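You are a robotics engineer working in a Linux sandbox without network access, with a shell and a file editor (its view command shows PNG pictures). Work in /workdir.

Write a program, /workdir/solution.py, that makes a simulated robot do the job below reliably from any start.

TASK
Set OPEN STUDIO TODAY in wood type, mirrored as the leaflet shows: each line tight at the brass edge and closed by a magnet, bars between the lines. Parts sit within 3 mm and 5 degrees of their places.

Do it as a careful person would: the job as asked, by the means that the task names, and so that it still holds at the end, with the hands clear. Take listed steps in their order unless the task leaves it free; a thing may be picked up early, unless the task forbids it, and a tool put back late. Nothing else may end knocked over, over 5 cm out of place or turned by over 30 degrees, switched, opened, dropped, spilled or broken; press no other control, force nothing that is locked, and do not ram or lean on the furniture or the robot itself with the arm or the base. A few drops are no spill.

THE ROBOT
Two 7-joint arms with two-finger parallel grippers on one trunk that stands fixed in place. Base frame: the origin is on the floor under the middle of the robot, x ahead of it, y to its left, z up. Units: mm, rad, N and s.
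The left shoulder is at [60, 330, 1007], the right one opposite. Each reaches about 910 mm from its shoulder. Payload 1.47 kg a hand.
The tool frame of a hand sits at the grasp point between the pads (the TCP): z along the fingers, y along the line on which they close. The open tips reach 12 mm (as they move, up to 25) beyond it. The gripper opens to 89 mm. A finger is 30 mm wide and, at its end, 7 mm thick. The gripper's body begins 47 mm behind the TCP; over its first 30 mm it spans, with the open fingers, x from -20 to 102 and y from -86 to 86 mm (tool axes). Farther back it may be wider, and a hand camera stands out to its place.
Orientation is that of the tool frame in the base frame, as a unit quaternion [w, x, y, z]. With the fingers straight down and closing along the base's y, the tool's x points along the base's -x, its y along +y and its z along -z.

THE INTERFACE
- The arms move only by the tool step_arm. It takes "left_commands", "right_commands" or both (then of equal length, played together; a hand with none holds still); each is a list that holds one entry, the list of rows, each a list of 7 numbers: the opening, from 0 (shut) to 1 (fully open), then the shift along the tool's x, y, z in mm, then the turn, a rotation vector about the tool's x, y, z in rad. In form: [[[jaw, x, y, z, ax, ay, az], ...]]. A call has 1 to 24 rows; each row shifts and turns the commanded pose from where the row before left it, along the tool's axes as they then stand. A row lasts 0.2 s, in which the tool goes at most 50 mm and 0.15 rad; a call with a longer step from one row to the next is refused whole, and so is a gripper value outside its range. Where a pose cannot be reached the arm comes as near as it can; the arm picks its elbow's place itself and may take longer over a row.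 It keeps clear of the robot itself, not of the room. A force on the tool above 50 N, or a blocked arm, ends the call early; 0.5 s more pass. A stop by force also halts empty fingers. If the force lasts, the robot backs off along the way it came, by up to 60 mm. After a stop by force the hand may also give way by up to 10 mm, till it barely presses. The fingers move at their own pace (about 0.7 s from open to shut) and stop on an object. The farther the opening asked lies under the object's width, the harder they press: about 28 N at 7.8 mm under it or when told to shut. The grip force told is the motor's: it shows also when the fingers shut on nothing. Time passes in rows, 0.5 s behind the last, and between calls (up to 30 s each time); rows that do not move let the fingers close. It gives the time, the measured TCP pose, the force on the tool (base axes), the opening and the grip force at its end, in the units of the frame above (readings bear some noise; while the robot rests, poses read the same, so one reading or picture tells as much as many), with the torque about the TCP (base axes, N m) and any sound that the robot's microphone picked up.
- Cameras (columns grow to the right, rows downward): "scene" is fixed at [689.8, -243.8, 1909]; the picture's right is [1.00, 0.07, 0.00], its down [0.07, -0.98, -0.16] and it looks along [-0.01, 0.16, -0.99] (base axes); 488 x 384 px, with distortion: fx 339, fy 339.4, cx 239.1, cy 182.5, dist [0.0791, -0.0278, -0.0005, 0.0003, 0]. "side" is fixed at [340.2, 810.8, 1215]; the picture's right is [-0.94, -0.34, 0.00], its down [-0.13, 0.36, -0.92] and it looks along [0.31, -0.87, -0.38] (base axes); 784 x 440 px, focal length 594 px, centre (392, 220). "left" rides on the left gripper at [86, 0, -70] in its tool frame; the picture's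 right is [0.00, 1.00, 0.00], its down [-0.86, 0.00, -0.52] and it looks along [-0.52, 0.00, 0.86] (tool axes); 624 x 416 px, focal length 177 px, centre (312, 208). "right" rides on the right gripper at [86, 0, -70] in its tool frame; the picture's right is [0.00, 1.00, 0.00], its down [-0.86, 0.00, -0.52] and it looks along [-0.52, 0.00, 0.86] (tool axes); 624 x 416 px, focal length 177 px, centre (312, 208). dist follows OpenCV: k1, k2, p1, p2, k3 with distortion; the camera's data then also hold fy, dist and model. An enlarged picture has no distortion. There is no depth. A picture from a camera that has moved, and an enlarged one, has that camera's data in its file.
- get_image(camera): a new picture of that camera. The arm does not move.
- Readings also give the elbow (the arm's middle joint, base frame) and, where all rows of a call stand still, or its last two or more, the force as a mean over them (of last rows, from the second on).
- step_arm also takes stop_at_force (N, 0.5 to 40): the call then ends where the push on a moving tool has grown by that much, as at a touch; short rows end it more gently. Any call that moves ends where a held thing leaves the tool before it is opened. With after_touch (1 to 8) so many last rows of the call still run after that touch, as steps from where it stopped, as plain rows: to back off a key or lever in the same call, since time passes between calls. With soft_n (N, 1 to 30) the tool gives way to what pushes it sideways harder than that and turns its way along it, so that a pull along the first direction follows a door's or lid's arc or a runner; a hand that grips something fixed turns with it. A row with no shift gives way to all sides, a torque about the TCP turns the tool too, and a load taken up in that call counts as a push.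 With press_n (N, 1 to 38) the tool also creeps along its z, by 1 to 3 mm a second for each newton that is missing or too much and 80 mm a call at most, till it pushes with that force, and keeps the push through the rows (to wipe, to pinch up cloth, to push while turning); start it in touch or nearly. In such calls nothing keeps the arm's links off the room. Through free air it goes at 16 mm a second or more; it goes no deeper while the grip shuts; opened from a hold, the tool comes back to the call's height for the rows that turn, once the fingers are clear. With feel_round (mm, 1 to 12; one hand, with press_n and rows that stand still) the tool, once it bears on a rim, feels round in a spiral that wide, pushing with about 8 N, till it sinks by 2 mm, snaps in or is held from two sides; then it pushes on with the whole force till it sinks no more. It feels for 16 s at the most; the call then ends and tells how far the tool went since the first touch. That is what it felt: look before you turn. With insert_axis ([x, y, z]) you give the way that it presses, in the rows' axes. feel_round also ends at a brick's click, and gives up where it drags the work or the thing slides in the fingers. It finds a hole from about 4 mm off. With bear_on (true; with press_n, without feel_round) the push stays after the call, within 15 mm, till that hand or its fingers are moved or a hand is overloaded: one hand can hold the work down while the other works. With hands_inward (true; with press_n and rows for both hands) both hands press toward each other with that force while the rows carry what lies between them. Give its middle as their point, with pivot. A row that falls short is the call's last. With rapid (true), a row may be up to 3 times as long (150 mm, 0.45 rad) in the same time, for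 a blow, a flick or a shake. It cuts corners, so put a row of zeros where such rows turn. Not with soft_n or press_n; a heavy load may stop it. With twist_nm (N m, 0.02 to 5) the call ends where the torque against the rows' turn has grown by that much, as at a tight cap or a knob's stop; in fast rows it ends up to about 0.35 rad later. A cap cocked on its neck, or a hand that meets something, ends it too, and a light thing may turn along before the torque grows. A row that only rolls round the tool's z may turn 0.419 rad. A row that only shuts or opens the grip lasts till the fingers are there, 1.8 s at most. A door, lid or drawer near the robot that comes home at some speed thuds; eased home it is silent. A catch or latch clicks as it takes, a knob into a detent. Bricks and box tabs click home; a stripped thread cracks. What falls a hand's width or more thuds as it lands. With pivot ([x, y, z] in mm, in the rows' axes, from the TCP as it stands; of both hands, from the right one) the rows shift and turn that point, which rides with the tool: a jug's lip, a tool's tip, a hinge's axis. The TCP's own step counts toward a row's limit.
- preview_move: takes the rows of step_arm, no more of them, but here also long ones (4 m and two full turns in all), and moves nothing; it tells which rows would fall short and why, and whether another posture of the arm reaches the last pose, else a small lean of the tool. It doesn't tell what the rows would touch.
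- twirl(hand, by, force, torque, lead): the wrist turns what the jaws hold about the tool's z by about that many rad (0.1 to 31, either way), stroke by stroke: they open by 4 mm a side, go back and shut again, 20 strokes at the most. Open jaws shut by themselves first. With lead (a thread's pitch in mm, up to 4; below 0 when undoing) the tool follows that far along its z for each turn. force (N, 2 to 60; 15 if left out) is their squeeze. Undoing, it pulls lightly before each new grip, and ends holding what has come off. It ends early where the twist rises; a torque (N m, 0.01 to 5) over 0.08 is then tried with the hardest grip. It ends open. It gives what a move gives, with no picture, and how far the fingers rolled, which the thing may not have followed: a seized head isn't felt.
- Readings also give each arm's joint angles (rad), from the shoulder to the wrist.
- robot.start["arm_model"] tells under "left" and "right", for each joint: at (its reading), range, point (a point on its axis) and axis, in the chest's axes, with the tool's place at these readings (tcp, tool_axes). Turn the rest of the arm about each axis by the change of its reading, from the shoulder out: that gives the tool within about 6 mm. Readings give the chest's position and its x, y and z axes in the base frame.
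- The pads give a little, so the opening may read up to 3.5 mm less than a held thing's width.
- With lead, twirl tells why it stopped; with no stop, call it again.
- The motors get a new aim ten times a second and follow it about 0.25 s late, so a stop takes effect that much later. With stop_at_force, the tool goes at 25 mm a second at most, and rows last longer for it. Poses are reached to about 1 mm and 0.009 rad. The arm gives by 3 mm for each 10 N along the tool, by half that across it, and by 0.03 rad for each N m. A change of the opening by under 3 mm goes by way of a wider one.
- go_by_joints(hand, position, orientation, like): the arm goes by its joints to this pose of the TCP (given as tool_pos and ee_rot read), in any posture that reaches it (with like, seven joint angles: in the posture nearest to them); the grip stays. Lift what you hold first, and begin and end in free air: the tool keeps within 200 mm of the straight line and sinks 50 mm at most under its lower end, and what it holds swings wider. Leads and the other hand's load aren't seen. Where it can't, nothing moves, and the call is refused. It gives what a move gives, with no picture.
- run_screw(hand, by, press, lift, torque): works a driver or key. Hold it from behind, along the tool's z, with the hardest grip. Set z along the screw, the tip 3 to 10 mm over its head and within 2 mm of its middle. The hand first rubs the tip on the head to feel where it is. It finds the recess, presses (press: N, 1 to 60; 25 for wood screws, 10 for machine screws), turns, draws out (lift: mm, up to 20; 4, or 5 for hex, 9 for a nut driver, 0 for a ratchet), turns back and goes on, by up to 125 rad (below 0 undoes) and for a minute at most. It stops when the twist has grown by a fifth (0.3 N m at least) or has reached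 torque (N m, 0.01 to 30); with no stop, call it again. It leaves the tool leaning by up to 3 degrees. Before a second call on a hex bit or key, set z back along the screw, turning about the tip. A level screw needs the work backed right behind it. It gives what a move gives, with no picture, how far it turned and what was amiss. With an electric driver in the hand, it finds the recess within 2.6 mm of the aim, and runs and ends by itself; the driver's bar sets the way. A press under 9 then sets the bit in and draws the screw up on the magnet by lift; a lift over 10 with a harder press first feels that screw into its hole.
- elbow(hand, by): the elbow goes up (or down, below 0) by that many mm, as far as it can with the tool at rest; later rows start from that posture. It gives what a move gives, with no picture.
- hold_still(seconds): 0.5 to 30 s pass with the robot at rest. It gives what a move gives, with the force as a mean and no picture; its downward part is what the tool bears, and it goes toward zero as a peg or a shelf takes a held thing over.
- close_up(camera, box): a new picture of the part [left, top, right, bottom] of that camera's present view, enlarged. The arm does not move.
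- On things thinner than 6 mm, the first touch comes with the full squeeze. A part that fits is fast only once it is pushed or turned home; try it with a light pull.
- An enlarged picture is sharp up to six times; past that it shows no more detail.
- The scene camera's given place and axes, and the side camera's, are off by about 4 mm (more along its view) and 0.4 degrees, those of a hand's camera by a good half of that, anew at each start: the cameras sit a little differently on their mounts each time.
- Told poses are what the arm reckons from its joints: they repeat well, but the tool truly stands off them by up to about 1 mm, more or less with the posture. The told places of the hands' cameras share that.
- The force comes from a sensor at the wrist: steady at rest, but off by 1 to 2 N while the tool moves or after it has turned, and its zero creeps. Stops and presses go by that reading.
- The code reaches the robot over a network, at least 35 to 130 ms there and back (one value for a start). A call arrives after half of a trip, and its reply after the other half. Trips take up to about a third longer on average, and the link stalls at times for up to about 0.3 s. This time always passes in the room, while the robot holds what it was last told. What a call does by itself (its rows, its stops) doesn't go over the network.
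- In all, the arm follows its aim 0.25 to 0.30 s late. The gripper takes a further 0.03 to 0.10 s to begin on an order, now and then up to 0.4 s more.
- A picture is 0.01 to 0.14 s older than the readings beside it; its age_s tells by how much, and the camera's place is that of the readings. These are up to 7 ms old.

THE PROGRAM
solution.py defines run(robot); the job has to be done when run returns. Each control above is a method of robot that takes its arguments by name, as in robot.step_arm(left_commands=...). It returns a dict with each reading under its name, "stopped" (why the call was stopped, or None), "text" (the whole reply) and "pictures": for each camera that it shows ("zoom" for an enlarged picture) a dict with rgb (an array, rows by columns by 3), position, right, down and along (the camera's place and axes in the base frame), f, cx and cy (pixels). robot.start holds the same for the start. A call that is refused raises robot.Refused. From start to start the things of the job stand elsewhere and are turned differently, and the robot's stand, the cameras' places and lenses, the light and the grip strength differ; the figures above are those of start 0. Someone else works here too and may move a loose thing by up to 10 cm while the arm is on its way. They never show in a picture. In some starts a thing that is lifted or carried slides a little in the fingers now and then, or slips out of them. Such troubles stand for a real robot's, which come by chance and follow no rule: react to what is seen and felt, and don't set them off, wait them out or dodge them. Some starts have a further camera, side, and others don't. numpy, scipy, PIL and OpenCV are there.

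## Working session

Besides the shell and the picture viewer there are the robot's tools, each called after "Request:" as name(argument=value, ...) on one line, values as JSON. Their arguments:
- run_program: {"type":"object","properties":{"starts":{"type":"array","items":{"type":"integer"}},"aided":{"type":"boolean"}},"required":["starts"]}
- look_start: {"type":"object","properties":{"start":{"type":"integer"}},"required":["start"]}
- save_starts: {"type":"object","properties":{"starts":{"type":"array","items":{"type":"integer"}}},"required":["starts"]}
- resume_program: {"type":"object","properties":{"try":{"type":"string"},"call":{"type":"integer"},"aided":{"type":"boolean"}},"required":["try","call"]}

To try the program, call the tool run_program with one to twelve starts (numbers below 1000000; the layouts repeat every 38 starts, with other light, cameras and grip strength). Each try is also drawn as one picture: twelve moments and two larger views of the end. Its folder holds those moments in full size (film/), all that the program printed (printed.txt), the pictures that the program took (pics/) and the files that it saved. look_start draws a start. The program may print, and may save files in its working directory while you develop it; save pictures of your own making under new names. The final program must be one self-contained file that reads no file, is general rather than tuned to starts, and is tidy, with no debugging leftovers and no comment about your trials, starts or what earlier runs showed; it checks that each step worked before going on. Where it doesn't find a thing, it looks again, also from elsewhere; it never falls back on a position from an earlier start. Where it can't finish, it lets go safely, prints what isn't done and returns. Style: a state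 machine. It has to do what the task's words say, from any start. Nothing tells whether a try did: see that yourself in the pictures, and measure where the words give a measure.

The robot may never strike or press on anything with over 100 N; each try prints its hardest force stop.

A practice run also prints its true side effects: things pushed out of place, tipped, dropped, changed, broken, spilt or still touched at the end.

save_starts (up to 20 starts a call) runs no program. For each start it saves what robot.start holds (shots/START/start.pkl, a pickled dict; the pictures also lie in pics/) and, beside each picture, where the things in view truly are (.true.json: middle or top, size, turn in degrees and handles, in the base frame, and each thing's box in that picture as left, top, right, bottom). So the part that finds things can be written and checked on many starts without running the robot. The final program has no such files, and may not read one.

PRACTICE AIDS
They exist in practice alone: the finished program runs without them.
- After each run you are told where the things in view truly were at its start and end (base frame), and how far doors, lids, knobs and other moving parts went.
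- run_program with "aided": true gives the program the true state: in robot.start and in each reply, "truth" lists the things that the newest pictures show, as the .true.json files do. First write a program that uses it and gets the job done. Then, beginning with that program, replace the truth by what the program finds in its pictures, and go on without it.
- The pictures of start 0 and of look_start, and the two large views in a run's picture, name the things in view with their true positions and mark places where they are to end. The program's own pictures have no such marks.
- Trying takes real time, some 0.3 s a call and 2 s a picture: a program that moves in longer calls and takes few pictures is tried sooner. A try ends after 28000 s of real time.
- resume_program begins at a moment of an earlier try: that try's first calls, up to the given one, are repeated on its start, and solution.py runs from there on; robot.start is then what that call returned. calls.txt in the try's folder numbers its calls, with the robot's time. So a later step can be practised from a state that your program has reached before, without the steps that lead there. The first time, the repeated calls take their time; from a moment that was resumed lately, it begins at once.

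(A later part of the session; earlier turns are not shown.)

```bash
cd /workdir && cat src/60_arm.py
```

```text
# --------------------------------------------------------------------------- the arms

def tip_reach(opening):
    """How far the finger tips reach beyond the TCP."""
    return float(np.interp(opening, *TIP_REACH))


SEEN_HAND_BOXES = 7


def hand_boxes(opening):
    """The hand as boxes (low corner, high corner) in the tool's frame; its camera sees the first few."""
    inner, tip = opening / 2, tip_reach(opening)
    sided = [((-PAD_HALF_WIDTH, inner, tip - 46), (PAD_HALF_WIDTH, inner + PAD_THICKNESS, tip)),
             ((-8, inner, tip - 50), (8, inner + 15, tip - 3)),
             ((-15, inner, -60), (15, max(inner + 32, 60), tip - 48))]
    boxes = sided + [((lo[0], -hi[1], lo[2]), (hi[0], -lo[1], hi[2])) for lo, hi in sided]
    return boxes + [((-21, -62, -100), (21, 62, -46)), ((-15, -86, -90), (15, 86, -52)),
                    ((-38, -62, -150), (38, 62, -95)), ((20, -22, -110), (104, 22, -47)),
                    ((-48, -48, -290), (48, 48, -150))]


def tool_down(yaw, lean=0.0):
    """Fingers down and the camera toward `yaw`; a positive lean swings the tips toward the camera's side."""
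    return turn(Z, yaw) @ turn(X, 180) @ turn(Y, lean)


class Arm:
    """One arm: its commanded pose, its newest readings and its camera, in the press's frame once that is known."""

    def __init__(self, robot, side):
        self.robot, self.side = robot, side
        self.base = np.eye(4)
        self.lens = Lens()
        self.jaw = 1.0
        self.read(robot.start)
        self.aim = self.tool

    def adopt(self, T):
        """Reckons all poses in the frame T from now on."""
        self.base, self.aim, self.tool = (inverse(T) @ old for old in (self.base, self.aim, self.tool))

    @property
    def shoulder(self):
        return apply(self.base, SHOULDERS[self.side])

    @property
    def rest_pose(self):
        outward = np.sign(SHOULDERS[self.side][1])
        return self.base @ pose(tool_down(70 * outward), SHOULDERS[self.side] + [290, 170 * outward, 30])

    @property
    def resting(self):
        return distance(self.tool, self.rest_pose) < 40

    def read(self, reply):
        w, x, y, z = reply[self.side + "_ee_rot"]
        self.tool = self.base @ pose(Rotation.from_quat([x, y, z, w]).as_matrix(), reply[self.side + "_tool_pos"])
        self.force = self.base[:3, :3] @ reply[self.side + "_ft_force"]
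        self.opening = float(reply[self.side + "_grip_width"])
        self.joints = reply[self.side + "_joint angles"]
        self.stopped, self.fell_short = reply["stopped"], "out of reach" in reply["text"]
        open("steps.txt", "a").write("%d %s %s %s %s %s | %s\n" % (CALLS[0], self.side, (inverse(self.base) @ self.tool)[:3, 3].round(1), self.joints, self.force.round(1), self.opening, " / ".join(l for l in reply["text"].splitlines() if not l.startswith(("left_", "right_", "chest", "time")))))  # DBG

    def slack(self, T):
        """How much farther (mm) the arm could stretch at the tool pose T."""
        v = T[:3, 3] - WRIST_BACK * T[:3, 2] - self.shoulder
        axial = v @ T[:3, 2]
        return ARM_SPAN - np.hypot(np.sqrt(max(v @ v - axial ** 2, 0)) - WRIST_ASIDE, axial)

    def strain(self, T):
        """How awkward the tool pose T is for the arm: 0 if it is easy, infinite if it is out of reach."""
        wrist = apply(inverse(self.base), T[:3, 3] - WRIST_BACK * T[:3, 2])
        spare = np.array([self.slack(T) - 6, np.hypot(*(wrist - SHOULDERS[self.side])[:2]) - 195,
                          wrist[0] - 170, 166 - abs(self.roll(T))])
        across = max(0.0, -wrist[1] * np.sign(SHOULDERS[self.side][1])) / max(wrist[0], 1.0)
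        return np.inf if spare.min() < 0 else np.maximum(1 - spare / 25, 0).sum() + 4 * across ** 2

    def roll(self, T):
        """The camera's side against the way out from the shoulder; the wrist's stops lie near 180."""
        return wrapped(self._split(T)[1] - self._bearing(T))

    def _bearing(self, T):
        return heading(T[:3, 3] - WRIST_BACK * T[:3, 2] - self.shoulder)

    @staticmethod
    def _split(T):
        """The tool's orientation as a swing (a level rotation vector) after a yaw with the fingers down."""
        axis = np.cross(-Z, T[:3, 2])
        sine = np.linalg.norm(axis)
        swing = axis * (np.arctan2(sine, -T[2, 2]) / sine if sine > 1e-9 else 1.0)
        return swing, heading(rotation(-swing) @ T[:3, 0])

    def path(self, A, B, step, turn_step=0.125):
        """Poses from A to B on a straight line, rolling the way that avoids the wrist's stops."""
        (swing_a, yaw_a), (swing_b, yaw_b) = self._split(A), self._split(B)
        change = wrapped(yaw_b - yaw_a)
        if abs(change) > 12:
            roll_a = self.roll(A) if degrees_between(A, self.aim) > 1 else self._wrist_roll()
            wanted = self.roll(B) - roll_a + wrapped(self._bearing(B) - self._bearing(A))
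            change += 360 * round((wanted - change) / 360)
        angle = np.hypot(np.radians(change), np.linalg.norm(swing_b - swing_a))
        n = int(max(1, np.ceil(distance(A, B) / step), np.ceil(angle / turn_step)))
        return [pose(rotation(swing_a + t * (swing_b - swing_a)) @ tool_down(yaw_a + t * change),
                     A[:3, 3] + t * (B[:3, 3] - A[:3, 3])) for t in np.arange(1, n + 1) / n]

    def _wrist_roll(self):
        """The present roll, counted on past 180 where the last joint has gone that way."""
        roll = self.roll(self.aim)
        by_joint = np.degrees(self.joints[6]) * (1 if self.side == "left" else -1)
        return roll + 360 * round((by_joint - roll) / 360)

    def _commands(self, poses):
        steps = [inverse(a) @ b for a, b in zip(poses, poses[1:])]
        rows = [[self.jaw, *step[:3, 3].tolist(), *rotation_vector(step[:3, :3]).tolist()] for step in steps]
        return {self.side + "_commands": [rows]}

    def can_follow(self, *stops):
        """Whether the arm, as it stands, would get through all the stops."""
        poses = [self.aim]
        for stop in stops:
            if differ(poses[-1], stop):
                poses += self.path(poses[-1], stop, 500, 0.9)
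        try:
            text = self.robot.preview_move(**self._commands(poses[:25]))["text"] if poses[1:] else ""
        except self.robot.Refused:
            log("  preview refused")  # DBG
            return False
        log("  preview", text[:230], self.joints) if "fall short" in text else 0  # DBG
        return "fall short" not in text

    def play(self, poses, **guard):
        """Runs through the poses; False if the arm was stopped or fell short."""
        for i in range(0, len(poses), 24):
            chunk = [self.aim] + poses[i:i + 24]
            self.read(self.robot.step_arm(**self._commands(chunk), **guard))
            self.aim = chunk[-1]
            if self.stopped or self.fell_short or distance(self.aim, self.tool) > 25:
                log("  halt:", self.stopped, (self.tool - self.aim)[:3, 3].round(1), round(degrees_between(self.aim, self.tool), 1), self.joints, round(self.slack(self.aim)), round(self.roll(self.aim))) if "stop_at_force" not in guard or "as was asked" not in str(self.stopped) else 0  # DBG
                self.aim = self._stopping_place(chunk)
                return False
        return True

    def _stopping_place(self, chunk):
        """The commanded pose after a stop: on the rows' line, as far along as the tool got."""
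        best = self.tool
        if self.stopped and "line" in self.stopped:
            gap = np.inf
            for a, b in zip(chunk, chunk[1:]):
                way = b[:3, 3] - a[:3, 3]
                t = np.clip((self.tool[:3, 3] - a[:3, 3]) @ way / max(way @ way, 1e-9), 0, 1)
                swing = rotation(t * rotation_vector(a[:3, :3].T @ b[:3, :3]))
                place = pose(a[:3, :3] @ swing, a[:3, 3] + t * way)
                if distance(place, self.tool) < gap:
                    best, gap = place, distance(place, self.tool)
        return best

    def move(self, *stops, step=40.0, rest=2, trim=0.8, **guard):
        """Goes through the stops in turn, with a row's pause between them, then rests for some rows."""
        poses, here = [], self.aim
        for stop in stops:
            if differ(here, stop):
                poses += self.path(here, stop, step) + [stop]
                here = stop
        arrived = self.play(poses[:-1] + [here] * rest, **guard)
        if arrived and rest:
            self.trim(trim)
        return arrived

    def trim(self, share):
        """Takes a share of the gap to the free-standing tool as an error of the reckoned aim; later moves make up for it."""
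        if np.linalg.norm(self.force) < 3:
            gap = inverse(self.aim) @ self.tool
            self.aim = self.aim @ pose(rotation(0.7 * share * rotation_vector(gap[:3, :3])), share * gap[:3, 3])

    def swing_to_rest(self, posture):
        """Goes to the rest pose by the joints, into the posture nearest to the given one; False if that is refused."""
        rest = inverse(self.base) @ self.rest_pose
        x, y, z, w = Rotation.from_matrix(rest[:3, :3]).as_quat().tolist()
        try:
            self.read(self.robot.go_by_joints(hand=self.side, position=rest[:3, 3].tolist(), orientation=[w, x, y, z],
                                              like=list(posture)))
        except self.robot.Refused:
            log("  swing refused", self.side, self.joints)  # DBG
            return False
        self.aim = self.tool
        log("  swung", self.side, self.joints)  # DBG
        return self.resting

    def feel(self, T, force, step=2.0):
        """Creeps toward T; True if something was touched on the way."""
        return not self.move(T, step=step, rest=0, stop_at_force=force)

    def open_on_the_way(self, opening):
        self.jaw = float(np.clip(opening / FULL_OPENING, 0, 1))

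    def set_opening(self, opening):
        self.open_on_the_way(opening)
        self.play([self.aim] * 3)

    def wide_view(self):
        return View(self.robot.get_image(camera=self.side)["pictures"][self.side], self)

    def view_of(self, points, margin=10.0):
        """A close-up that shows the points, with a margin in mm round them."""
        seen = apply(inverse(self.tool @ CAMERA_IN_TOOL @ self.lens.offset), np.atleast_2d(points))
        depth = np.maximum(seen[:, 2:], 20.0)
        u, border = seen[:, :2] / depth * self.f + self.size / 2, margin * self.f / depth
        low, high = np.maximum((u - border).min(0), 0), np.minimum((u + border).max(0), self.size)
        half = self.size / 2 * np.clip(((high - low) / self.size).max(), 1 / 6, 1)
        middle = np.clip((low + high) / 2, half, self.size - half)
        box = [int(round(v)) for v in (*(middle - half), *(middle + half))]
        return View(self.robot.close_up(camera=self.side, box=box)["pictures"]["zoom"], self)

    @property
    def f(self):
        return self.robot.start["pictures"][self.side]["f"]

    @property
    def size(self):
        return np.array(self.robot.start["pictures"][self.side]["rgb"].shape[1::-1], float)
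```

```bash
cd /workdir && cat src/70_planning.py
```

```text
# --------------------------------------------------------------------------- planning

class Slot:
    """The place of one part in the chase; line is None for a bar."""

    def __init__(self, kind, x, y, line):
        self.kind, self.line = kind, line
        self.T = pose(turn(Z, 0 if line is None else -90), (x, y, kind.high[2]))
        self.poses = [self.T, self.T @ pose(turn(Z, 180))] if kind.reversible else [self.T]

    def offset(self, part):
        return part.place - self.T[:3, 3]

    def holds(self, part):
        """Whether the part sits here. A letter may still stand off the brass: the magnet pushes it tight."""
        dx, dy, dz = self.offset(part)
        loose = 12.0 if self.kind.outlines else 2.4
        return (part.kind is self.kind and abs(dx) < 2.3 and -2.5 < dy < loose and abs(dz) < 1.8
                and min(degrees_between(part.T, T) for T in self.poses) < (1.2 if self.line is None else 3.5))

    def __str__(self):
        return "a bar" if self.line is None else "the {} of {}".format(self.kind.name, LINES[self.line])


def leaflet_order():
    """The slots in the order of the leaflet: the bars, then each line from the brass on, closed by its magnet."""
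    slots = [Slot(BAR, x, 0.0, None) for x in (PITCH / 2, -PITCH / 2)]
    for line, word in enumerate(LINES):
        y = BRASS_Y
        for kind in [LETTERS[letter] for letter in word] + [MAGNET]:
            slots.append(Slot(kind, PITCH * (1 - line), y + kind.high[0] - UNDERSIZE / 2, line))
            y += kind.size[0] - UNDERSIZE
    return slots


def channel_of(kind, T):
    """The line in whose channel a letter or magnet at T stands, or None."""
    line = round(1 - T[0, 3] / PITCH)
    inside = 0 <= line < len(LINES) and abs(T[0, 3] - PITCH * (1 - line)) < 4 and abs(T[1, 3]) < -BRASS_Y
    square = T[2, 2] > 0.99 and abs(T[0, 1]) > 0.97
    return line if inside and square and kind is not BAR and T[2, 3] < kind.high[2] + 8 else None


@lru_cache(None)
def hand_points(opening):
    """Points on the hand's edges; all but the fingers are taken as a little larger than they are."""
    points = []
    for low, high in hand_boxes(opening):
        swell, spacing = (0, 4) if high[2] > 0 else (4, 12)
        outline = BoxOutline(np.subtract(low, swell), np.add(high, swell), spacing)
        points += [outline.points, outline.corners]
    return np.vstack(points)


class Terrain:
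    """How high things stand on and round the press, in cells of 1 mm."""

    CORNER, SHAPE = np.array([-260, -700]), np.array([760, 1400])

    def __init__(self, boxes):
        heights = np.full(self.SHAPE, DESK_Z, np.float32)
        bed = (np.eye(4), (-BED_HALF[0], -BED_HALF[1], DESK_Z), (*BED_HALF, BED_Z))
        floor = (np.eye(4), (-CHASE_OUTER[0], -CHASE_OUTER[1], BED_Z), (*CHASE_OUTER, 0))
        solids = [apply(T, corners(low, high)) for T, low, high in [bed, floor] + chase_boxes() + boxes]
        for points in sorted(solids, key=lambda points: points[:, 2].max()):
            cells = np.round(points[:, :2] - self.CORNER).astype(np.int32)[:, ::-1].copy()
            cv2.fillConvexPoly(heights, cv2.convexHull(cells), float(points[:, 2].max()))
        self.widened = {0: heights}

    def headroom(self, points, margin):
        """How far the points stay above all that lies within a margin of them."""
        if margin not in self.widened:
            disc = cv2.getStructuringElement(cv2.MORPH_ELLIPSE, (2 * margin + 1,) * 2)
            self.widened[margin] = cv2.dilate(self.widened[0], disc)
        i, j = np.clip(np.round(points[:, :2] - self.CORNER), 0, self.SHAPE - 1).astype(int).T
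        return float((points[:, 2] - self.widened[margin][i, j]).min())

    def admits(self, T, opening, margin, headroom=0.7):
        return self.headroom(apply(T, hand_points(round(opening))), margin) >= headroom

    def free_spots(self, count):
        """Spots on the bed with room round them, the roomiest and nearest to the chase first."""
        room = cv2.distanceTransform(np.uint8(self.widened[0] <= BED_Z), cv2.DIST_L2, 5)
        grid = np.array(list(product(range(-80, 81, 10), range(-320, 321, 10))))
        room = room[tuple((grid - self.CORNER).T)]
        spots = []
        for k in np.argsort(np.abs(grid) @ [0.01, 0.03] - np.minimum(room, 46)):
            if room[k] > 30 and all(np.linalg.norm(grid[k] - spot) > 55 for spot in spots):
                spots.append(grid[k])
        return spots[:count]


class Grip:
    """The tool's pose in the frame of a held part. A skewed grip comes at an angle, and turns the part as it shuts."""

    def __init__(self, tool, width, cost=0.0, skew=0.0, span=None):
        self.tool, self.width, self.cost, self.skew = tool, width, cost, turn(Z, skew)
        self.span = width if span is None else span

    def at(self, T):
        """The tool's pose for taking a part that rests at T."""
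        return pose(self.skew @ T[:3, :3], T[:3, 3]) @ self.tool


Transfer = namedtuple("Transfer", "cost arm grip gap goal")
PAD = np.array(list(product(np.linspace(-PAD_HALF_WIDTH, PAD_HALF_WIDTH, 21), [0], np.linspace(-30, 0, 21))))
GAPS = ((7.0, 3, 0.0), (4.0, 2, 1.0), (2.5, 1, 3.0))
RELEASE_GAP = 2.5
BACK_OFF = pose(p=(0, 0, -25))


def grip_on(kind, up, closing, lean, height, lead=None, next_up=None):
    """The tool's pose in the frame of a part that is held across `closing`, the tips `height` over its base.

    The fingers stay behind the face `lead`, which is to meet a neighbour, and clear of the ground
    when the part is put down with next_up on top.
    """
    side = np.cross(closing, -up)
    R = np.c_[side, closing, -up] @ turn(Y, lean)
    pad = PAD @ R.T
    tip = up * (height - kind.high @ np.abs(up) - (pad @ up).min())
    level = (pad + tip) @ up - kind.body_high @ np.abs(up)
    tip = tip - side * (pad[level < 0] @ side).mean()
    if lead is not None:
        tip = tip - lead * max(0.0, ((pad + tip)[level < 7] @ lead).max() + 2.0 - kind.high @ np.abs(lead))
    if next_up is not None:
        base = (corners(kind.low, kind.high) @ next_up).min()
        tip = tip + side / (side @ next_up) * max(0.0, base + 2.5 - ((pad + tip) @ next_up).min())
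    width = float(kind.size @ np.abs(closing))
    return pose(R, tip - R[:, 2] * tip_reach(width - 2)), width


def grips(kind, start, goal):
    """The grips with which a part could be taken from the pose start to the pose goal, the best first."""
    leads = {tuple(-np.round(T[1, :3])) for T in (start, goal) if channel_of(kind, T) is not None}
    up, next_up = up_axis(start), goal[2, :3]
    if len(leads) > 1:
        return []
    if up @ next_up < 0.9:
        return tipping_grips(kind, tuple(up), tuple(next_up.round(3)))
    return line_grips(kind, *leads) if leads else free_grips(kind, tuple(up), not in_chase(goal[:3, 3]))


def closings(kind, *normals):
    """The part's axes, square to all the normals, across which the fingers reach."""
    return [axis for axis in np.vstack([np.eye(3), -np.eye(3)])
            if np.abs(np.array(normals) @ axis).max() < 0.1 and kind.size @ np.abs(axis) < 60]


def by_cost(grips):
    return sorted(grips, key=lambda grip: grip.cost)


@lru_cache(None)
def line_grips(kind, lead):
    """Grips that keep the fingers over the bars, and behind the face that meets the neighbour in the line."""
    top = kind.body_high[2] + kind.high[2]
    return by_cost(Grip(*grip_on(kind, Z, closing, lean, top - depth, np.array(lead)), cost + (lean / 15) ** 2)
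                   for closing in closings(kind, Z, lead) for lean in range(-30, 31, 5)
                   for depth, cost in ((9.0, 0.0), (6.8, 1.0)))


@lru_cache(None)
def free_grips(kind, up, may_skew):
    """Grips at any height and lean, for a part that stays on the face that it rests on."""
    up, found = np.array(up), []
    top = (kind.body_high + kind.high) @ np.abs(up)
    for closing, lean, (share, cost) in product(closings(kind, up), range(-50, 51, 10), ((0.25, 0), (0.6, 1), (0.75, 3))):
        tool, width = grip_on(kind, up, closing, lean, share * top)
        for skew in (0, 18, -18, 32, -32) if may_skew else (0,):
            span = kind.size @ np.abs(turn(up, skew) @ closing)
            if span < 60:
                found.append(Grip(tool, width, cost + (lean / 25) ** 2 + abs(skew) ** 0.5, skew, span))
    return by_cost(found)


@lru_cache(None)
def tipping_grips(kind, up, next_up):
    """Leaning grips with which a part can be put down on its next face."""
    up, next_up = np.array(up), np.array(next_up)
    return by_cost(Grip(*grip_on(kind, up, closing, lean * np.sign(np.cross(closing, up) @ next_up), 2.5, next_up=next_up),
                        abs(lean - 40) / 10)
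                   for closing in closings(kind, up, next_up) for lean in (20, 25, 30, 50, 55, 60))


def dragging_grips(kind, start):
    """Poses of the shut fingers on top of a part that rests at the pose start."""
    top = start[:3, 3] + kind.high @ np.abs(start[2, :3]) * Z
    for lean, yaw, shift in product((0, 20, 40), range(0, 360, 30), (0 * X, 5 * X, -5 * X, 5 * Y, -5 * Y)):
        R = tool_down(heading(start[:3, np.abs(start[2, :3]).argmin()]) + yaw, lean)
        contact = R @ (-PAD_HALF_WIDTH * np.sign(lean), 0, tip_reach(0))
        yield Grip(inverse(start) @ pose(R, top + shift - contact), 0.0, lean / 10 + np.abs(shift).sum() / 5)


class Planner:
    """Finds the easiest way to take one part somewhere, directly or by way of a free spot on the bed."""

    def __init__(self, arms, terrain, beside_lines, setbacks):
        self.arms, self.terrain, self.beside_lines, self.setbacks = arms, terrain, beside_lines, setbacks
        self._picks = {}

    def pick(self, kind, start, grip):
        """The widest gap between the fingers and the part that there is room for, and what it costs each arm."""
        tool = grip.at(start)
        key = tool.round(2).tobytes()
        if key not in self._picks:
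            strains = [max(arm.strain(T) for T in (tool, shifted(tool @ BACK_OFF, 30 * Z)))
                       + self.setbacks.cost(arm, tool) for arm in self.arms]
            terrain, gaps = ((self.terrain, GAPS) if channel_of(kind, start) is None
                             else (self.beside_lines, ((RELEASE_GAP, 0, 0.0),)))
            fitting = ((gap, cost + np.array(strains)) for gap, margin, cost in gaps if min(strains) < np.inf
                       and all(terrain.admits(T, grip.span + 2 * gap, margin) for T in (tool, tool @ BACK_OFF))
                       and terrain.admits(tool, grip.width, margin))
            self._picks[key] = next(fitting, (0.0, np.full(len(self.arms), np.inf)))
        return self._picks[key]

    def can_release(self, kind, goal, grip):
        tool, opening = goal @ grip.tool, grip.width + 2 * RELEASE_GAP
        if in_chase(goal[:3, 3]):
            return self.beside_lines.admits(shifted(tool, 3 * Z), opening, 0)
        return self.terrain.admits(tool, opening + 3, 2) and self.terrain.headroom(apply(goal, kind.body.points), 4) > -1

    def direct(self, kind, start, goals):
        """The cheapest single transfer from the start to one of the goals, or None."""
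        best = None
        for goal in goals:
            for grip in grips(kind, start, goal):
                if best and grip.cost >= best.cost:
                    break
                gap, costs = self.pick(kind, start, grip)
                tool = goal @ grip.tool
                for arm, cost in zip(self.arms, costs + grip.cost):
                    if cost < (best.cost if best else np.inf):
                        cost += max(arm.strain(tool), arm.strain(shifted(tool, 45 * Z)))
                        if cost < (best.cost if best else np.inf) and self.can_release(kind, goal, grip):
                            best = Transfer(cost, arm, grip, gap, goal)
        return best

    def resting_poses(self, kind, attitude):
        """Poses on the free spots of the bed, in every direction."""
        for spot, yaw in product(self.terrain.free_spots(5), range(0, 360, 30)):
            R = turn(Z, yaw) @ attitude
            yield pose(R, (*spot, BED_Z + kind.high @ np.abs(R[2])))

    def aside(self, kind, start, then=None):
        """The cheapest transfer to a free spot, with the cost then(pose) of going on from there counted in."""
        best = None
        for goal in self.resting_poses(kind, levelled_at_zero(start)):
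            first = self.direct(kind, start, [goal])
            if first and (best is None or first.cost + DETOUR < best.cost):
                second = then(goal) if then else first._replace(cost=0.0)
                if second and (best is None or first.cost + DETOUR + second.cost < best.cost):
                    best = first._replace(cost=first.cost + DETOUR + second.cost)
        return best

    def to_slot(self, part, goals):
        """The next transfer on an upright part's way to its slot, or None."""
        best = self.direct(part.kind, part.T, goals)
        if best and best.cost < DETOUR + 1:
            return best
        detour = self.aside(part.kind, part.T, lambda T: self.direct(part.kind, T, goals))
        return cheapest([best, detour])

    def tip_up(self, kind, start):
        """A transfer that turns a fallen part by a quarter toward upright; the last degrees it falls by itself."""
        up = up_axis(start)
        next_up = Z if up[2] == 0 else X
        top = np.cos(np.radians(10)) * next_up + np.sin(np.radians(10)) * up
        axis = np.cross(up, next_up)
        return self.direct(kind, start, self.resting_poses(kind, np.array([axis, np.cross(top, axis), top])))

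    def to_upright(self, part):
        """The next transfer on a fallen part's way to standing upright, or None."""
        return self.tip_up(part.kind, part.T) or self.aside(part.kind, part.T, lambda T: self.tip_up(part.kind, T))

    def drag(self, part):
        """A way to slide a part that the fingers cannot get round to where they can, or None."""
        kind, plans = part.kind, []
        for length, way in product((30, 60), (turn(Z, yaw) @ X for yaw in range(0, 360, 45))):
            track = [shifted(part.T, step * way) for step in range(5, length + 1, 5)]
            if all(self.terrain.headroom(apply(T, kind.body.points), 0) > -3 for T in track) and any(
                    self.pick(kind, track[-1], grip)[0] for grip in free_grips(kind, tuple(up_axis(part.T)), False)):
                for grip in dragging_grips(kind, part.T):
                    (gap, first), (_, last) = (self.pick(kind, T, grip) for T in (part.T, track[-1]))
                    plans += [Transfer(grip.cost + cost + length / 10, arm, grip, gap, track[-1])
                              for arm, cost in zip(self.arms, first + last) if cost < np.inf]
        return cheapest(plans)


DETOUR = 4.0


def levelled_at_zero(T):
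    """The orientation in which a part rests on the same face as at T, squared to the press."""
    up = up_axis(T)
    ahead = np.roll(np.abs(up), 1)
    return np.array([ahead, np.cross(up, ahead), up])


def cheapest(transfers):
    return min(filter(None, transfers), key=lambda transfer: transfer.cost, default=None)


class Setbacks:
    """The tool poses at which something went wrong; they and their like are chosen less readily."""

    def __init__(self):
        self.poses = []

    def add(self, arm, tool):
        self.poses.append((arm, tool))

    def cost(self, arm, tool):
        return 3.0 * sum(other is arm and distance(T, tool) < 25 and degrees_between(T, tool) < 25
                         for other, T in self.poses)


SIGHT = np.array([-0.2, 0.0, 0.98])


def lookouts(arm, terrain, spot, reach, leans=(0, 15, 30, 45, -15), rolls=(0, 45, -45, 90, -90, 135, -135)):
    """Tool poses from which the hand's camera has a spot in clear view, at the given reach."""
    for lean, roll in product(leans, rolls):
        R = tool_down(heading(spot - arm.shoulder) + roll, lean)
        T = pose(R, spot - R @ (CAMERA_IN_TOOL[:3, 3] + reach * SIGHT))
        if arm.strain(T) < 4 and terrain.admits(T, FULL_OPENING, 10, 15):
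            yield T
```

```bash
cd /workdir && sed -n 1,370p src/80_job.py
```

```text
# --------------------------------------------------------------------------- the job

OVERVIEWS = ((500, -170), (400, -170), (600, -100), (500, 0), (400, -350), (600, -350), (400, 100))
STATIONS = ((35, 170), (35, 380), (35, -170), (35, -380))
ENTRY_GAP = 4.0
CARRY_HEIGHT, HOVER = 32.0, 1.8
ATTEMPTS_PER_SLOT = 14


class Compositor:
    """The job as a state machine: each state does one step, checks it, and returns the state to go on with."""

    def __init__(self, robot):
        JOB[:] = [self]  # DBG
        self.arms = [Arm(robot, "right"), Arm(robot, "left")]
        self.arm = None
        self.overviews = iter(OVERVIEWS)
        self.slots = leaflet_order()
        self.parts, self.leaflet = [], []
        self.setbacks, self.attempts = Setbacks(), Counter()
        self.slot = self.part = self.transfer = self.planner = self.lost_at = None
        self.surveys = self.inspections = 0

    # ---- what is known

    def occupants(self):
        """The parts that sit in their slots; in a line they count only as far as it is unbroken from the brass."""
        seated, broken = {}, set()
        for slot in self.slots:
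            part = next((part for part in self.parts if slot.holds(part)), None)
            if part and slot.line not in broken:
                seated[slot] = part
            elif slot.line is not None:
                broken.add(slot.line)
        return seated

    def loose_parts(self):
        seated = self.occupants().values()
        return [part for part in self.parts if part not in seated]

    def strays(self):
        """The loose parts in the chase, in the order in which they can be taken out."""
        inside = [part for part in self.loose_parts() if in_chase(part.place)]
        return sorted(inside, key=lambda part: -part.place @ [0, 1, 30])

    def boxes(self, but=None):
        return [part.box for part in self.parts if part is not but]

    def boxes_near(self, spot, but=None):
        """What may hide a part at a spot, or blend with it."""
        reach = 40 + (BAR if but is None else but.kind).high.max()
        return [part.box for part in self.parts
                if part is not but and np.linalg.norm(part.place - spot) < reach + part.kind.high.max()]

    def terrain(self, but=None):
        return Terrain(self.boxes(but) + self.leaflet)

    def planner_for(self, part):
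        clear_of_lines = [other.box for other in self.parts
                          if other is not part and channel_of(other.kind, other.T) is None]
        return Planner(self.arms, self.terrain(part), Terrain(clear_of_lines + self.leaflet), self.setbacks)

    def entries(self, slot):
        """The poses at which a part is lowered into its line, a little way off its neighbour."""
        if slot.line is None:
            return slot.poses
        lag = max([0.0] + [other.offset(part)[1] for other, part in self.occupants().items() if other.line == slot.line])
        return [shifted(T, (ENTRY_GAP + lag) * Y) for T in slot.poses]

    # ---- moving and looking

    def use(self, arm):
        """Gives one arm the press to itself; False if the other cannot make way."""
        if self.arm not in (arm, None) and not self.park():
            return False
        self.arm = arm
        return True

    def route(self, start, goal, load=None):
        """The stops on the lowest way on which the working hand, and the points of its load, pass over everything."""
        arm, terrain = self.arm, self.terrain(None if load is None else self.part)
        points = hand_points(round(max(arm.opening, arm.jaw * FULL_OPENING)))
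        points = points if load is None else np.vstack([points, load])
        for level in min(start[2, 3], goal[2, 3]) + np.arange(0, 300, 10):
            ends = [shifted(T, max(0.0, level - T[2, 3]) * Z) for T in (start, goal)]
            if all(terrain.headroom(apply(T, points), 10) > 10 for T in ends[:1] + arm.path(*ends, 20)):
                break
        return ends + [goal]

    def travel(self, goal, load=None, onward=()):
        """Takes the working hand to a pose, provided that it can get there and through the onward stops."""
        stops = self.route(self.arm.aim, goal, load)
        return self.arm.can_follow(*stops, *onward) and self.arm.move(*stops, rest=3)

    def reach(self, goal, load=None, onward=()):
        """Travels to a pose; if need be, the arm first takes up another posture at its rest pose."""
        arm, arm.stopped = self.arm, None
        for posture in (ELBOW_OUT, ELBOW_UP):
            if self.travel(goal, load, onward):
                return True
            if arm.stopped or not self.park(load):
                return False
            arm.swing_to_rest(posture)
        return self.travel(goal, load, onward)

    def park(self, load=None):
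        """Takes the working hand to its rest pose, by another way where the straight one is barred."""
        arm = self.arm
        if arm.resting or self.travel(arm.rest_pose, load):
            return True
        for share, lift in ((0.5, 0), (0.25, 40), (0.0, 100)):
            way = (arm.rest_pose - arm.aim)[:3, 3]
            if self.travel(shifted(arm.aim, share * way + lift * Z), load) and self.travel(arm.rest_pose, load):
                return True
        return arm.aim[2, 3] > 130 and any(arm.swing_to_rest(posture) for posture in (ELBOW_OUT, ELBOW_UP))

    def look_at(self, spot, reach, **choices):
        """Brings a hand's camera over a spot; False if neither gets there."""
        terrain = self.terrain()
        arms = sorted(self.arms, key=lambda arm: np.linalg.norm(spot - arm.shoulder) - 60 * (arm is self.arm))
        for go, count, arm in [(self.travel, 6, arms[0]), (self.reach, 1, arms[0]), (self.reach, 3, arms[1])]:
            for T in islice(lookouts(arm, terrain, spot, reach, **choices), count):
                arm.open_on_the_way(FULL_OPENING)
                if self.use(arm) and go(T):
                    return True
        return False

    def anchor(self):
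        """Sets the working arm's frame anew by the chase, which is under its camera."""
        views = [self.arm.view_of(CHASE_CORNERS, 3)]
        for end in (-1, 1):
            rim = corners((-CHASE_INNER[0], -end * BRASS_Y, 0), (CHASE_INNER[0], end * CHASE_OUTER[1], WALL_HEIGHT))
            if views[0].contains(views[0].project(rim.mean(0))) and views[0].scale_at(rim.mean(0)) < 1.6:
                views.append(self.arm.view_of(rim, 3))
        T, fit = fit_chase_closely(views, self.boxes())
        log("  anchor", T[:3, 3].round(2), round(heading(T[:3, 0]), 2), round(fit.support, 2), fit.count, len(views))  # DBG
        if fit.support > 0.45 and fit.count > 60:
            self.arm.adopt(T)

    def review(self):
        """Measures all that is set; False if no camera gets over the chase."""
        seated = self.occupants()
        if not self.look_at(np.zeros(3), 230):
            return False
        self.anchor()
        for line in range(len(LINES)):
            members = [part for slot, part in seated.items() if slot.line == line]
            if members:
                self.measure(members)
        return True

    def scan(self, spot, radius):
        """Recognises the parts that plainly stand round a spot, from where the camera is; gives the unexplained spots."""
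        wide, views, doubtful = self.arm.wide_view(), [], []
        for material in ("brown", "red", "wood"):
            margin = 20 + max(np.linalg.norm(kind.high) for kind in KINDS[material])
            tried = []
            while True:
                seed = next((seed for seed, _ in self.unexplained(wide, material)
                             if np.linalg.norm((seed - spot)[:2]) < radius and on_desk(seed, self.surveys)
                             and all(np.linalg.norm(seed - other) > 4 for other in tried)), None)
                if seed is None:
                    break
                tried.append(seed)
                frame = seed + corners((-margin, -margin, 0), (margin, margin, 0))
                view = next((view for view in views if view.contains(view.project(frame)).all()
                             and (material == "brown" or view.scale_at(seed) > 2)), None)
                if view is None:
                    view = self.arm.view_of(seed, margin + 25)
                    views.append(view)
                part = self.identify([view], material, seed)
                if part and part.match >= SURE:
                    self.parts.append(part)
                else:
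                    doubtful.append((material, seed))
        return doubtful

    def trusted(self, material=None):
        return [part for part in self.parts if not part.doubted and material in (None, part.kind.material)]

    def unexplained(self, view, material):
        """The patches of a material's colour that no known thing accounts for."""
        known = covered(view, chase_boxes()[5::2] + self.leaflet + view.finger_boxes(), 2.5)
        for other in KINDS:
            shown = covered(view, [part.box for part in self.trusted(other)], 2.5)
            known |= shown if other == material else shown & view.mask(other, DEEP_SHADE)
        return blobs(view, view.mask(material) & ~known, 900 if material == "brown" else 130)

    def missing(self, material):
        """The kinds of a material of which not all parts are found."""
        lacking = Counter(slot.kind for slot in self.slots) - Counter(part.kind for part in self.parts)
        return [kind for kind in lacking if kind.material == material]

    def identify(self, views, material, spot, missing=()):
        """The unknown part that the views show at a spot, or None."""
        best = None
        for k, view in enumerate(views):
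            near = [blob for blob in self.unexplained(view, material) if np.linalg.norm(blob[0] - spot) < 35]
            if near and (best is None or best.match < SURE):
                unknown = covered(view, view.finger_boxes() + [part.box for part in self.trusted()], 0.5)
                part = recognise(views[k:] + views[:k], material, *near[0], self.boxes_near(spot), unknown, missing)
                if part and (best is None or part.match > best.match):
                    best = part
        if best and all(np.linalg.norm(best.place - part.place) > 11 for part in self.parts):
            log("  found", best, round(best.match, 2), "z %.1f yaw %.0f" % (best.place[2], heading(best.T[:3, 0])), best.T[2, :3].round(2), len(views), len(missing))  # DBG
            return best
        log("  nothing", material, spot.round(), len(views), len(missing))  # DBG
        return None

    def study(self, material, spot):
        """The part at a spot, as seen from above and, unless it plainly stands upright, from the sides; or None."""
        views, part = [], None
        if self.look_at(spot, 200):
            views.append(self.arm.view_of(spot, 130 if material == "brown" else 65))
            if not any(np.linalg.norm(seed - spot) < 35 for seed, _ in self.unexplained(views[0], material)):
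                return None
            part = self.identify(views, material, spot, self.missing(material))
        if material == "brown" or part and part.upright and part.match >= SURE:
            return part
        spot = part.place if part else spot
        for rolls in ((60, 90, 30), (-60, -90, -30), (150, -150, 0)):
            if self.look_at(spot, 230, leans=(55, 40), rolls=rolls):
                views.append(self.arm.view_of(spot, 55))
        return self.identify(views, material, spot, self.missing(material))

    def resolve(self, doubtful):
        """Takes a closer look at the unexplained spots, as long as parts are missing."""
        seen = []
        for material, spot in doubtful:
            known = [part.place for part in self.trusted(material)]
            if all(np.linalg.norm(spot - other) > 16 for other in known + seen):
                seen.append(spot)
                while self.missing(material) and (part := self.study(material, spot)):
                    self.parts.append(part)

    # ---- the states

    def stow(self):
        """Takes both hands to their rest poses, from which the way to the press is open."""
        self.arm = None
        for arm in self.arms:
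            arm.adopt(arm.base)
            arm.lens = Lens()
            arm.move(shifted(arm.aim, max(0.0, WORK_HEIGHT + 290 - arm.aim[2, 3]) * Z), rest=0)
            arm.move(arm.rest_pose)
            if not arm.swing_to_rest(ELBOW_OUT) and not arm.swing_to_rest(ELBOW_UP) and not arm.resting:
                print("The {} arm cannot make way, and nothing is set.".format(arm.side))
                return None
        return self.find_press

    def find_press(self):
        """Looks for the chase from above, from one place after another."""
        right = self.arm = self.arms[0]
        for x, y in self.overviews:
            right.move(pose(tool_down(heading(np.array([x, y, 0]) - right.shoulder) + 150), (x, y, WORK_HEIGHT + 300)), rest=3)
            view = right.view_of(corners((x - 200, y - 160, WORK_HEIGHT), (x + 200, y + 170, WORK_HEIGHT)), 0)
            for guess in chase_guesses(view, WORK_HEIGHT):
                T, fit = fit_chase_coarsely(view, guess)
                log("press", T[:3, 3].round(1), round(fit.support, 2), fit.count)  # DBG
                if fit.support > 0.55 and fit.count > 300:
                    for arm in self.arms:
                        arm.adopt(pose(T[:3, :3], (*T[:2, 3], WORK_HEIGHT)))
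                    return self.calibrate
        print("The chase was not found, and nothing is set.")
        return None

    def calibrate(self):
        for arm in self.arms:
            if not (self.use(arm) and any(self.calibrate_camera(height) for height in (150, 180)) and self.touch_floor()):
                return self.stow
        if self.look_at(np.array([90.0, 0, 0]), 380):
            self.leaflet = leaflet_boxes(self.arm.wide_view())
            log("leaflet", self.leaflet[:1] and self.leaflet[0][1:])  # DBG
        return self.survey

    def calibrate_camera(self, height):
        """Finds how the camera truly sits on the hand, from views of the chase at several rolls."""
        arm, views = self.arm, []
        out = -arm.shoulder * [1, 1, 0]
        spot = out / np.linalg.norm(out) * min(0.0, 670 - np.linalg.norm(out)) + height * Z
        sense = 1 if arm.side == "right" else -1
        for roll, shift in ((140, 0), (50, 0), (-40, 0), (-130, 0), (-130, np.array([-40, -50 * sense, -40]))):
            arm.move(pose(tool_down(heading(out) + sense * roll), spot + shift), rest=4)
            views.append(arm.view_of(CHASE_CORNERS, 5))
        balance_white(views, np.eye(4))
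        T, fit = calibrate_lens(views, np.eye(4))
        log("lens", arm.side, fit.x[:3].round(1), (fit.x[3:6] * 1000).round(1), fit.x[6:9].round(1), round(fit.support, 2), arm.lens.gain.round(2))  # DBG
        arm.adopt(T)
        return fit.support > 0.5

    def touch_floor(self):
        """Ties the height that the camera sees to the finger tips, by a light touch on the chase's floor."""
        arm = self.arm
        spot = np.array([-50.0, np.sign(arm.shoulder[1]) * 55, tip_reach(30)])
        T = next((T for lean in (0, 10, 20, 30) for T in [pose(tool_down(0, lean), spot)] if arm.strain(T) < np.inf), None)
        if T is None:
            return False
        arm.open_on_the_way(30)
        arm.move(shifted(T, 70 * Z), shifted(T, 22 * Z))
        arm.feel(shifted(T, 12 * Z), 3, 4)
        touched = arm.feel(shifted(T, -15 * Z), 3, 1.2)
        floor = apply(arm.tool, hand_points(round(arm.opening)))[:, 2].min()
        log("touch", touched, round(floor, 2), arm.force.round(1), round(arm.opening, 1))  # DBG
        arm.open_on_the_way(FULL_OPENING)
        arm.move(shifted(arm.aim, 90 * Z), rest=0)
        if touched:
            arm.lens.offset = inverse(CAMERA_IN_TOOL) @ pose(p=-floor * Z) @ CAMERA_IN_TOOL @ arm.lens.offset
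            arm.adopt(pose(p=floor * Z))
        return touched

    def survey(self):
        """Finds all loose parts; each later survey looks from other places and farther out."""
        self.parts = list(self.occupants().values())
        stations = [np.array([x, y, 0.0]) for x, y in STATIONS]
        if self.surveys:
            stations = [np.zeros(3)] + [station * [1, 1 + 0.15 * self.surveys, 1] + (-1) ** self.surveys * 50 * X for station in stations]
        doubtful = []
        for station in stations:
            if self.look_at(station, 300):
                doubtful += self.scan(station, 200 + 40 * self.surveys)
        self.resolve(doubtful)
        self.surveys += 1
        log("survey:", sorted(part.kind.name for part in self.parts))  # DBG
        return self.choose

    def search(self):
        """Looks anew at everything round the spot where a part was lost.

        A set part that does not show is kept in mind as long as a stray one may cover it.
        """
        spot = self.lost_at * [1, 1, 0]
        self.parts = [part for part in self.parts if part in self.occupants().values()
                      or np.linalg.norm((part.place - spot)[:2]) > 130]
        if abs(spot[1]) < CHASE_OUTER[1] + 60:
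            self.review()
        if self.look_at(spot, 300):
            self.resolve(self.scan(spot, 175))
        unseen = [part for part in self.parts if part.match < SEEN and part.doubted]
        if unseen and not self.strays():
            self.parts = [part for part in self.parts if part not in unseen]
            self.lost_at = unseen[0].place
            return self.search
        return self.choose

    def choose(self):
        """Picks the next slot in the leaflet's order, and the transfer that brings it nearer to being filled."""
        seated = self.occupants()
        stuck = {slot.line for slot in self.slots if slot not in seated and self.attempts[slot] > ATTEMPTS_PER_SLOT}
        self.slot = next((slot for slot in self.slots if slot not in seated and slot.line not in stuck), None)
        if self.slot is None or None in stuck:
            return self.inspect
        self.attempts[self.slot] += 1
        usable = [part for part in self.loose_parts() if part.kind is self.slot.kind]
        wanted = self.strays()[:1] or [part for part in usable if part.upright] or usable[:1]
        if not wanted:
            if self.surveys > 5:
                self.attempts[self.slot] += ATTEMPTS_PER_SLOT
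                return self.choose
            return self.survey
        plan = next(filter(None, self.plans(wanted)), None)
        if plan:
            self.part, self.planner, self.transfer = plan
            log(str(self.slot), "<-", self.part, self.transfer.arm.side, "cost %.1f gap %.1f" % (self.transfer.cost, self.transfer.gap), "to", self.transfer.goal[:3, 3].round(), "lean", round(np.degrees(np.arccos(min(1, -self.transfer.grip.at(self.part.T)[2, 2])))), "skew", round(heading(self.transfer.grip.skew[:, 0])), "w", self.transfer.grip.width, self.transfer.goal[2, :3].round(1))  # DBG
            return self.approach
        self.attempts[self.slot] += 3
        self.lost_at = wanted[0].place
        log("no plan for", wanted[0])  # DBG
        return self.search
```

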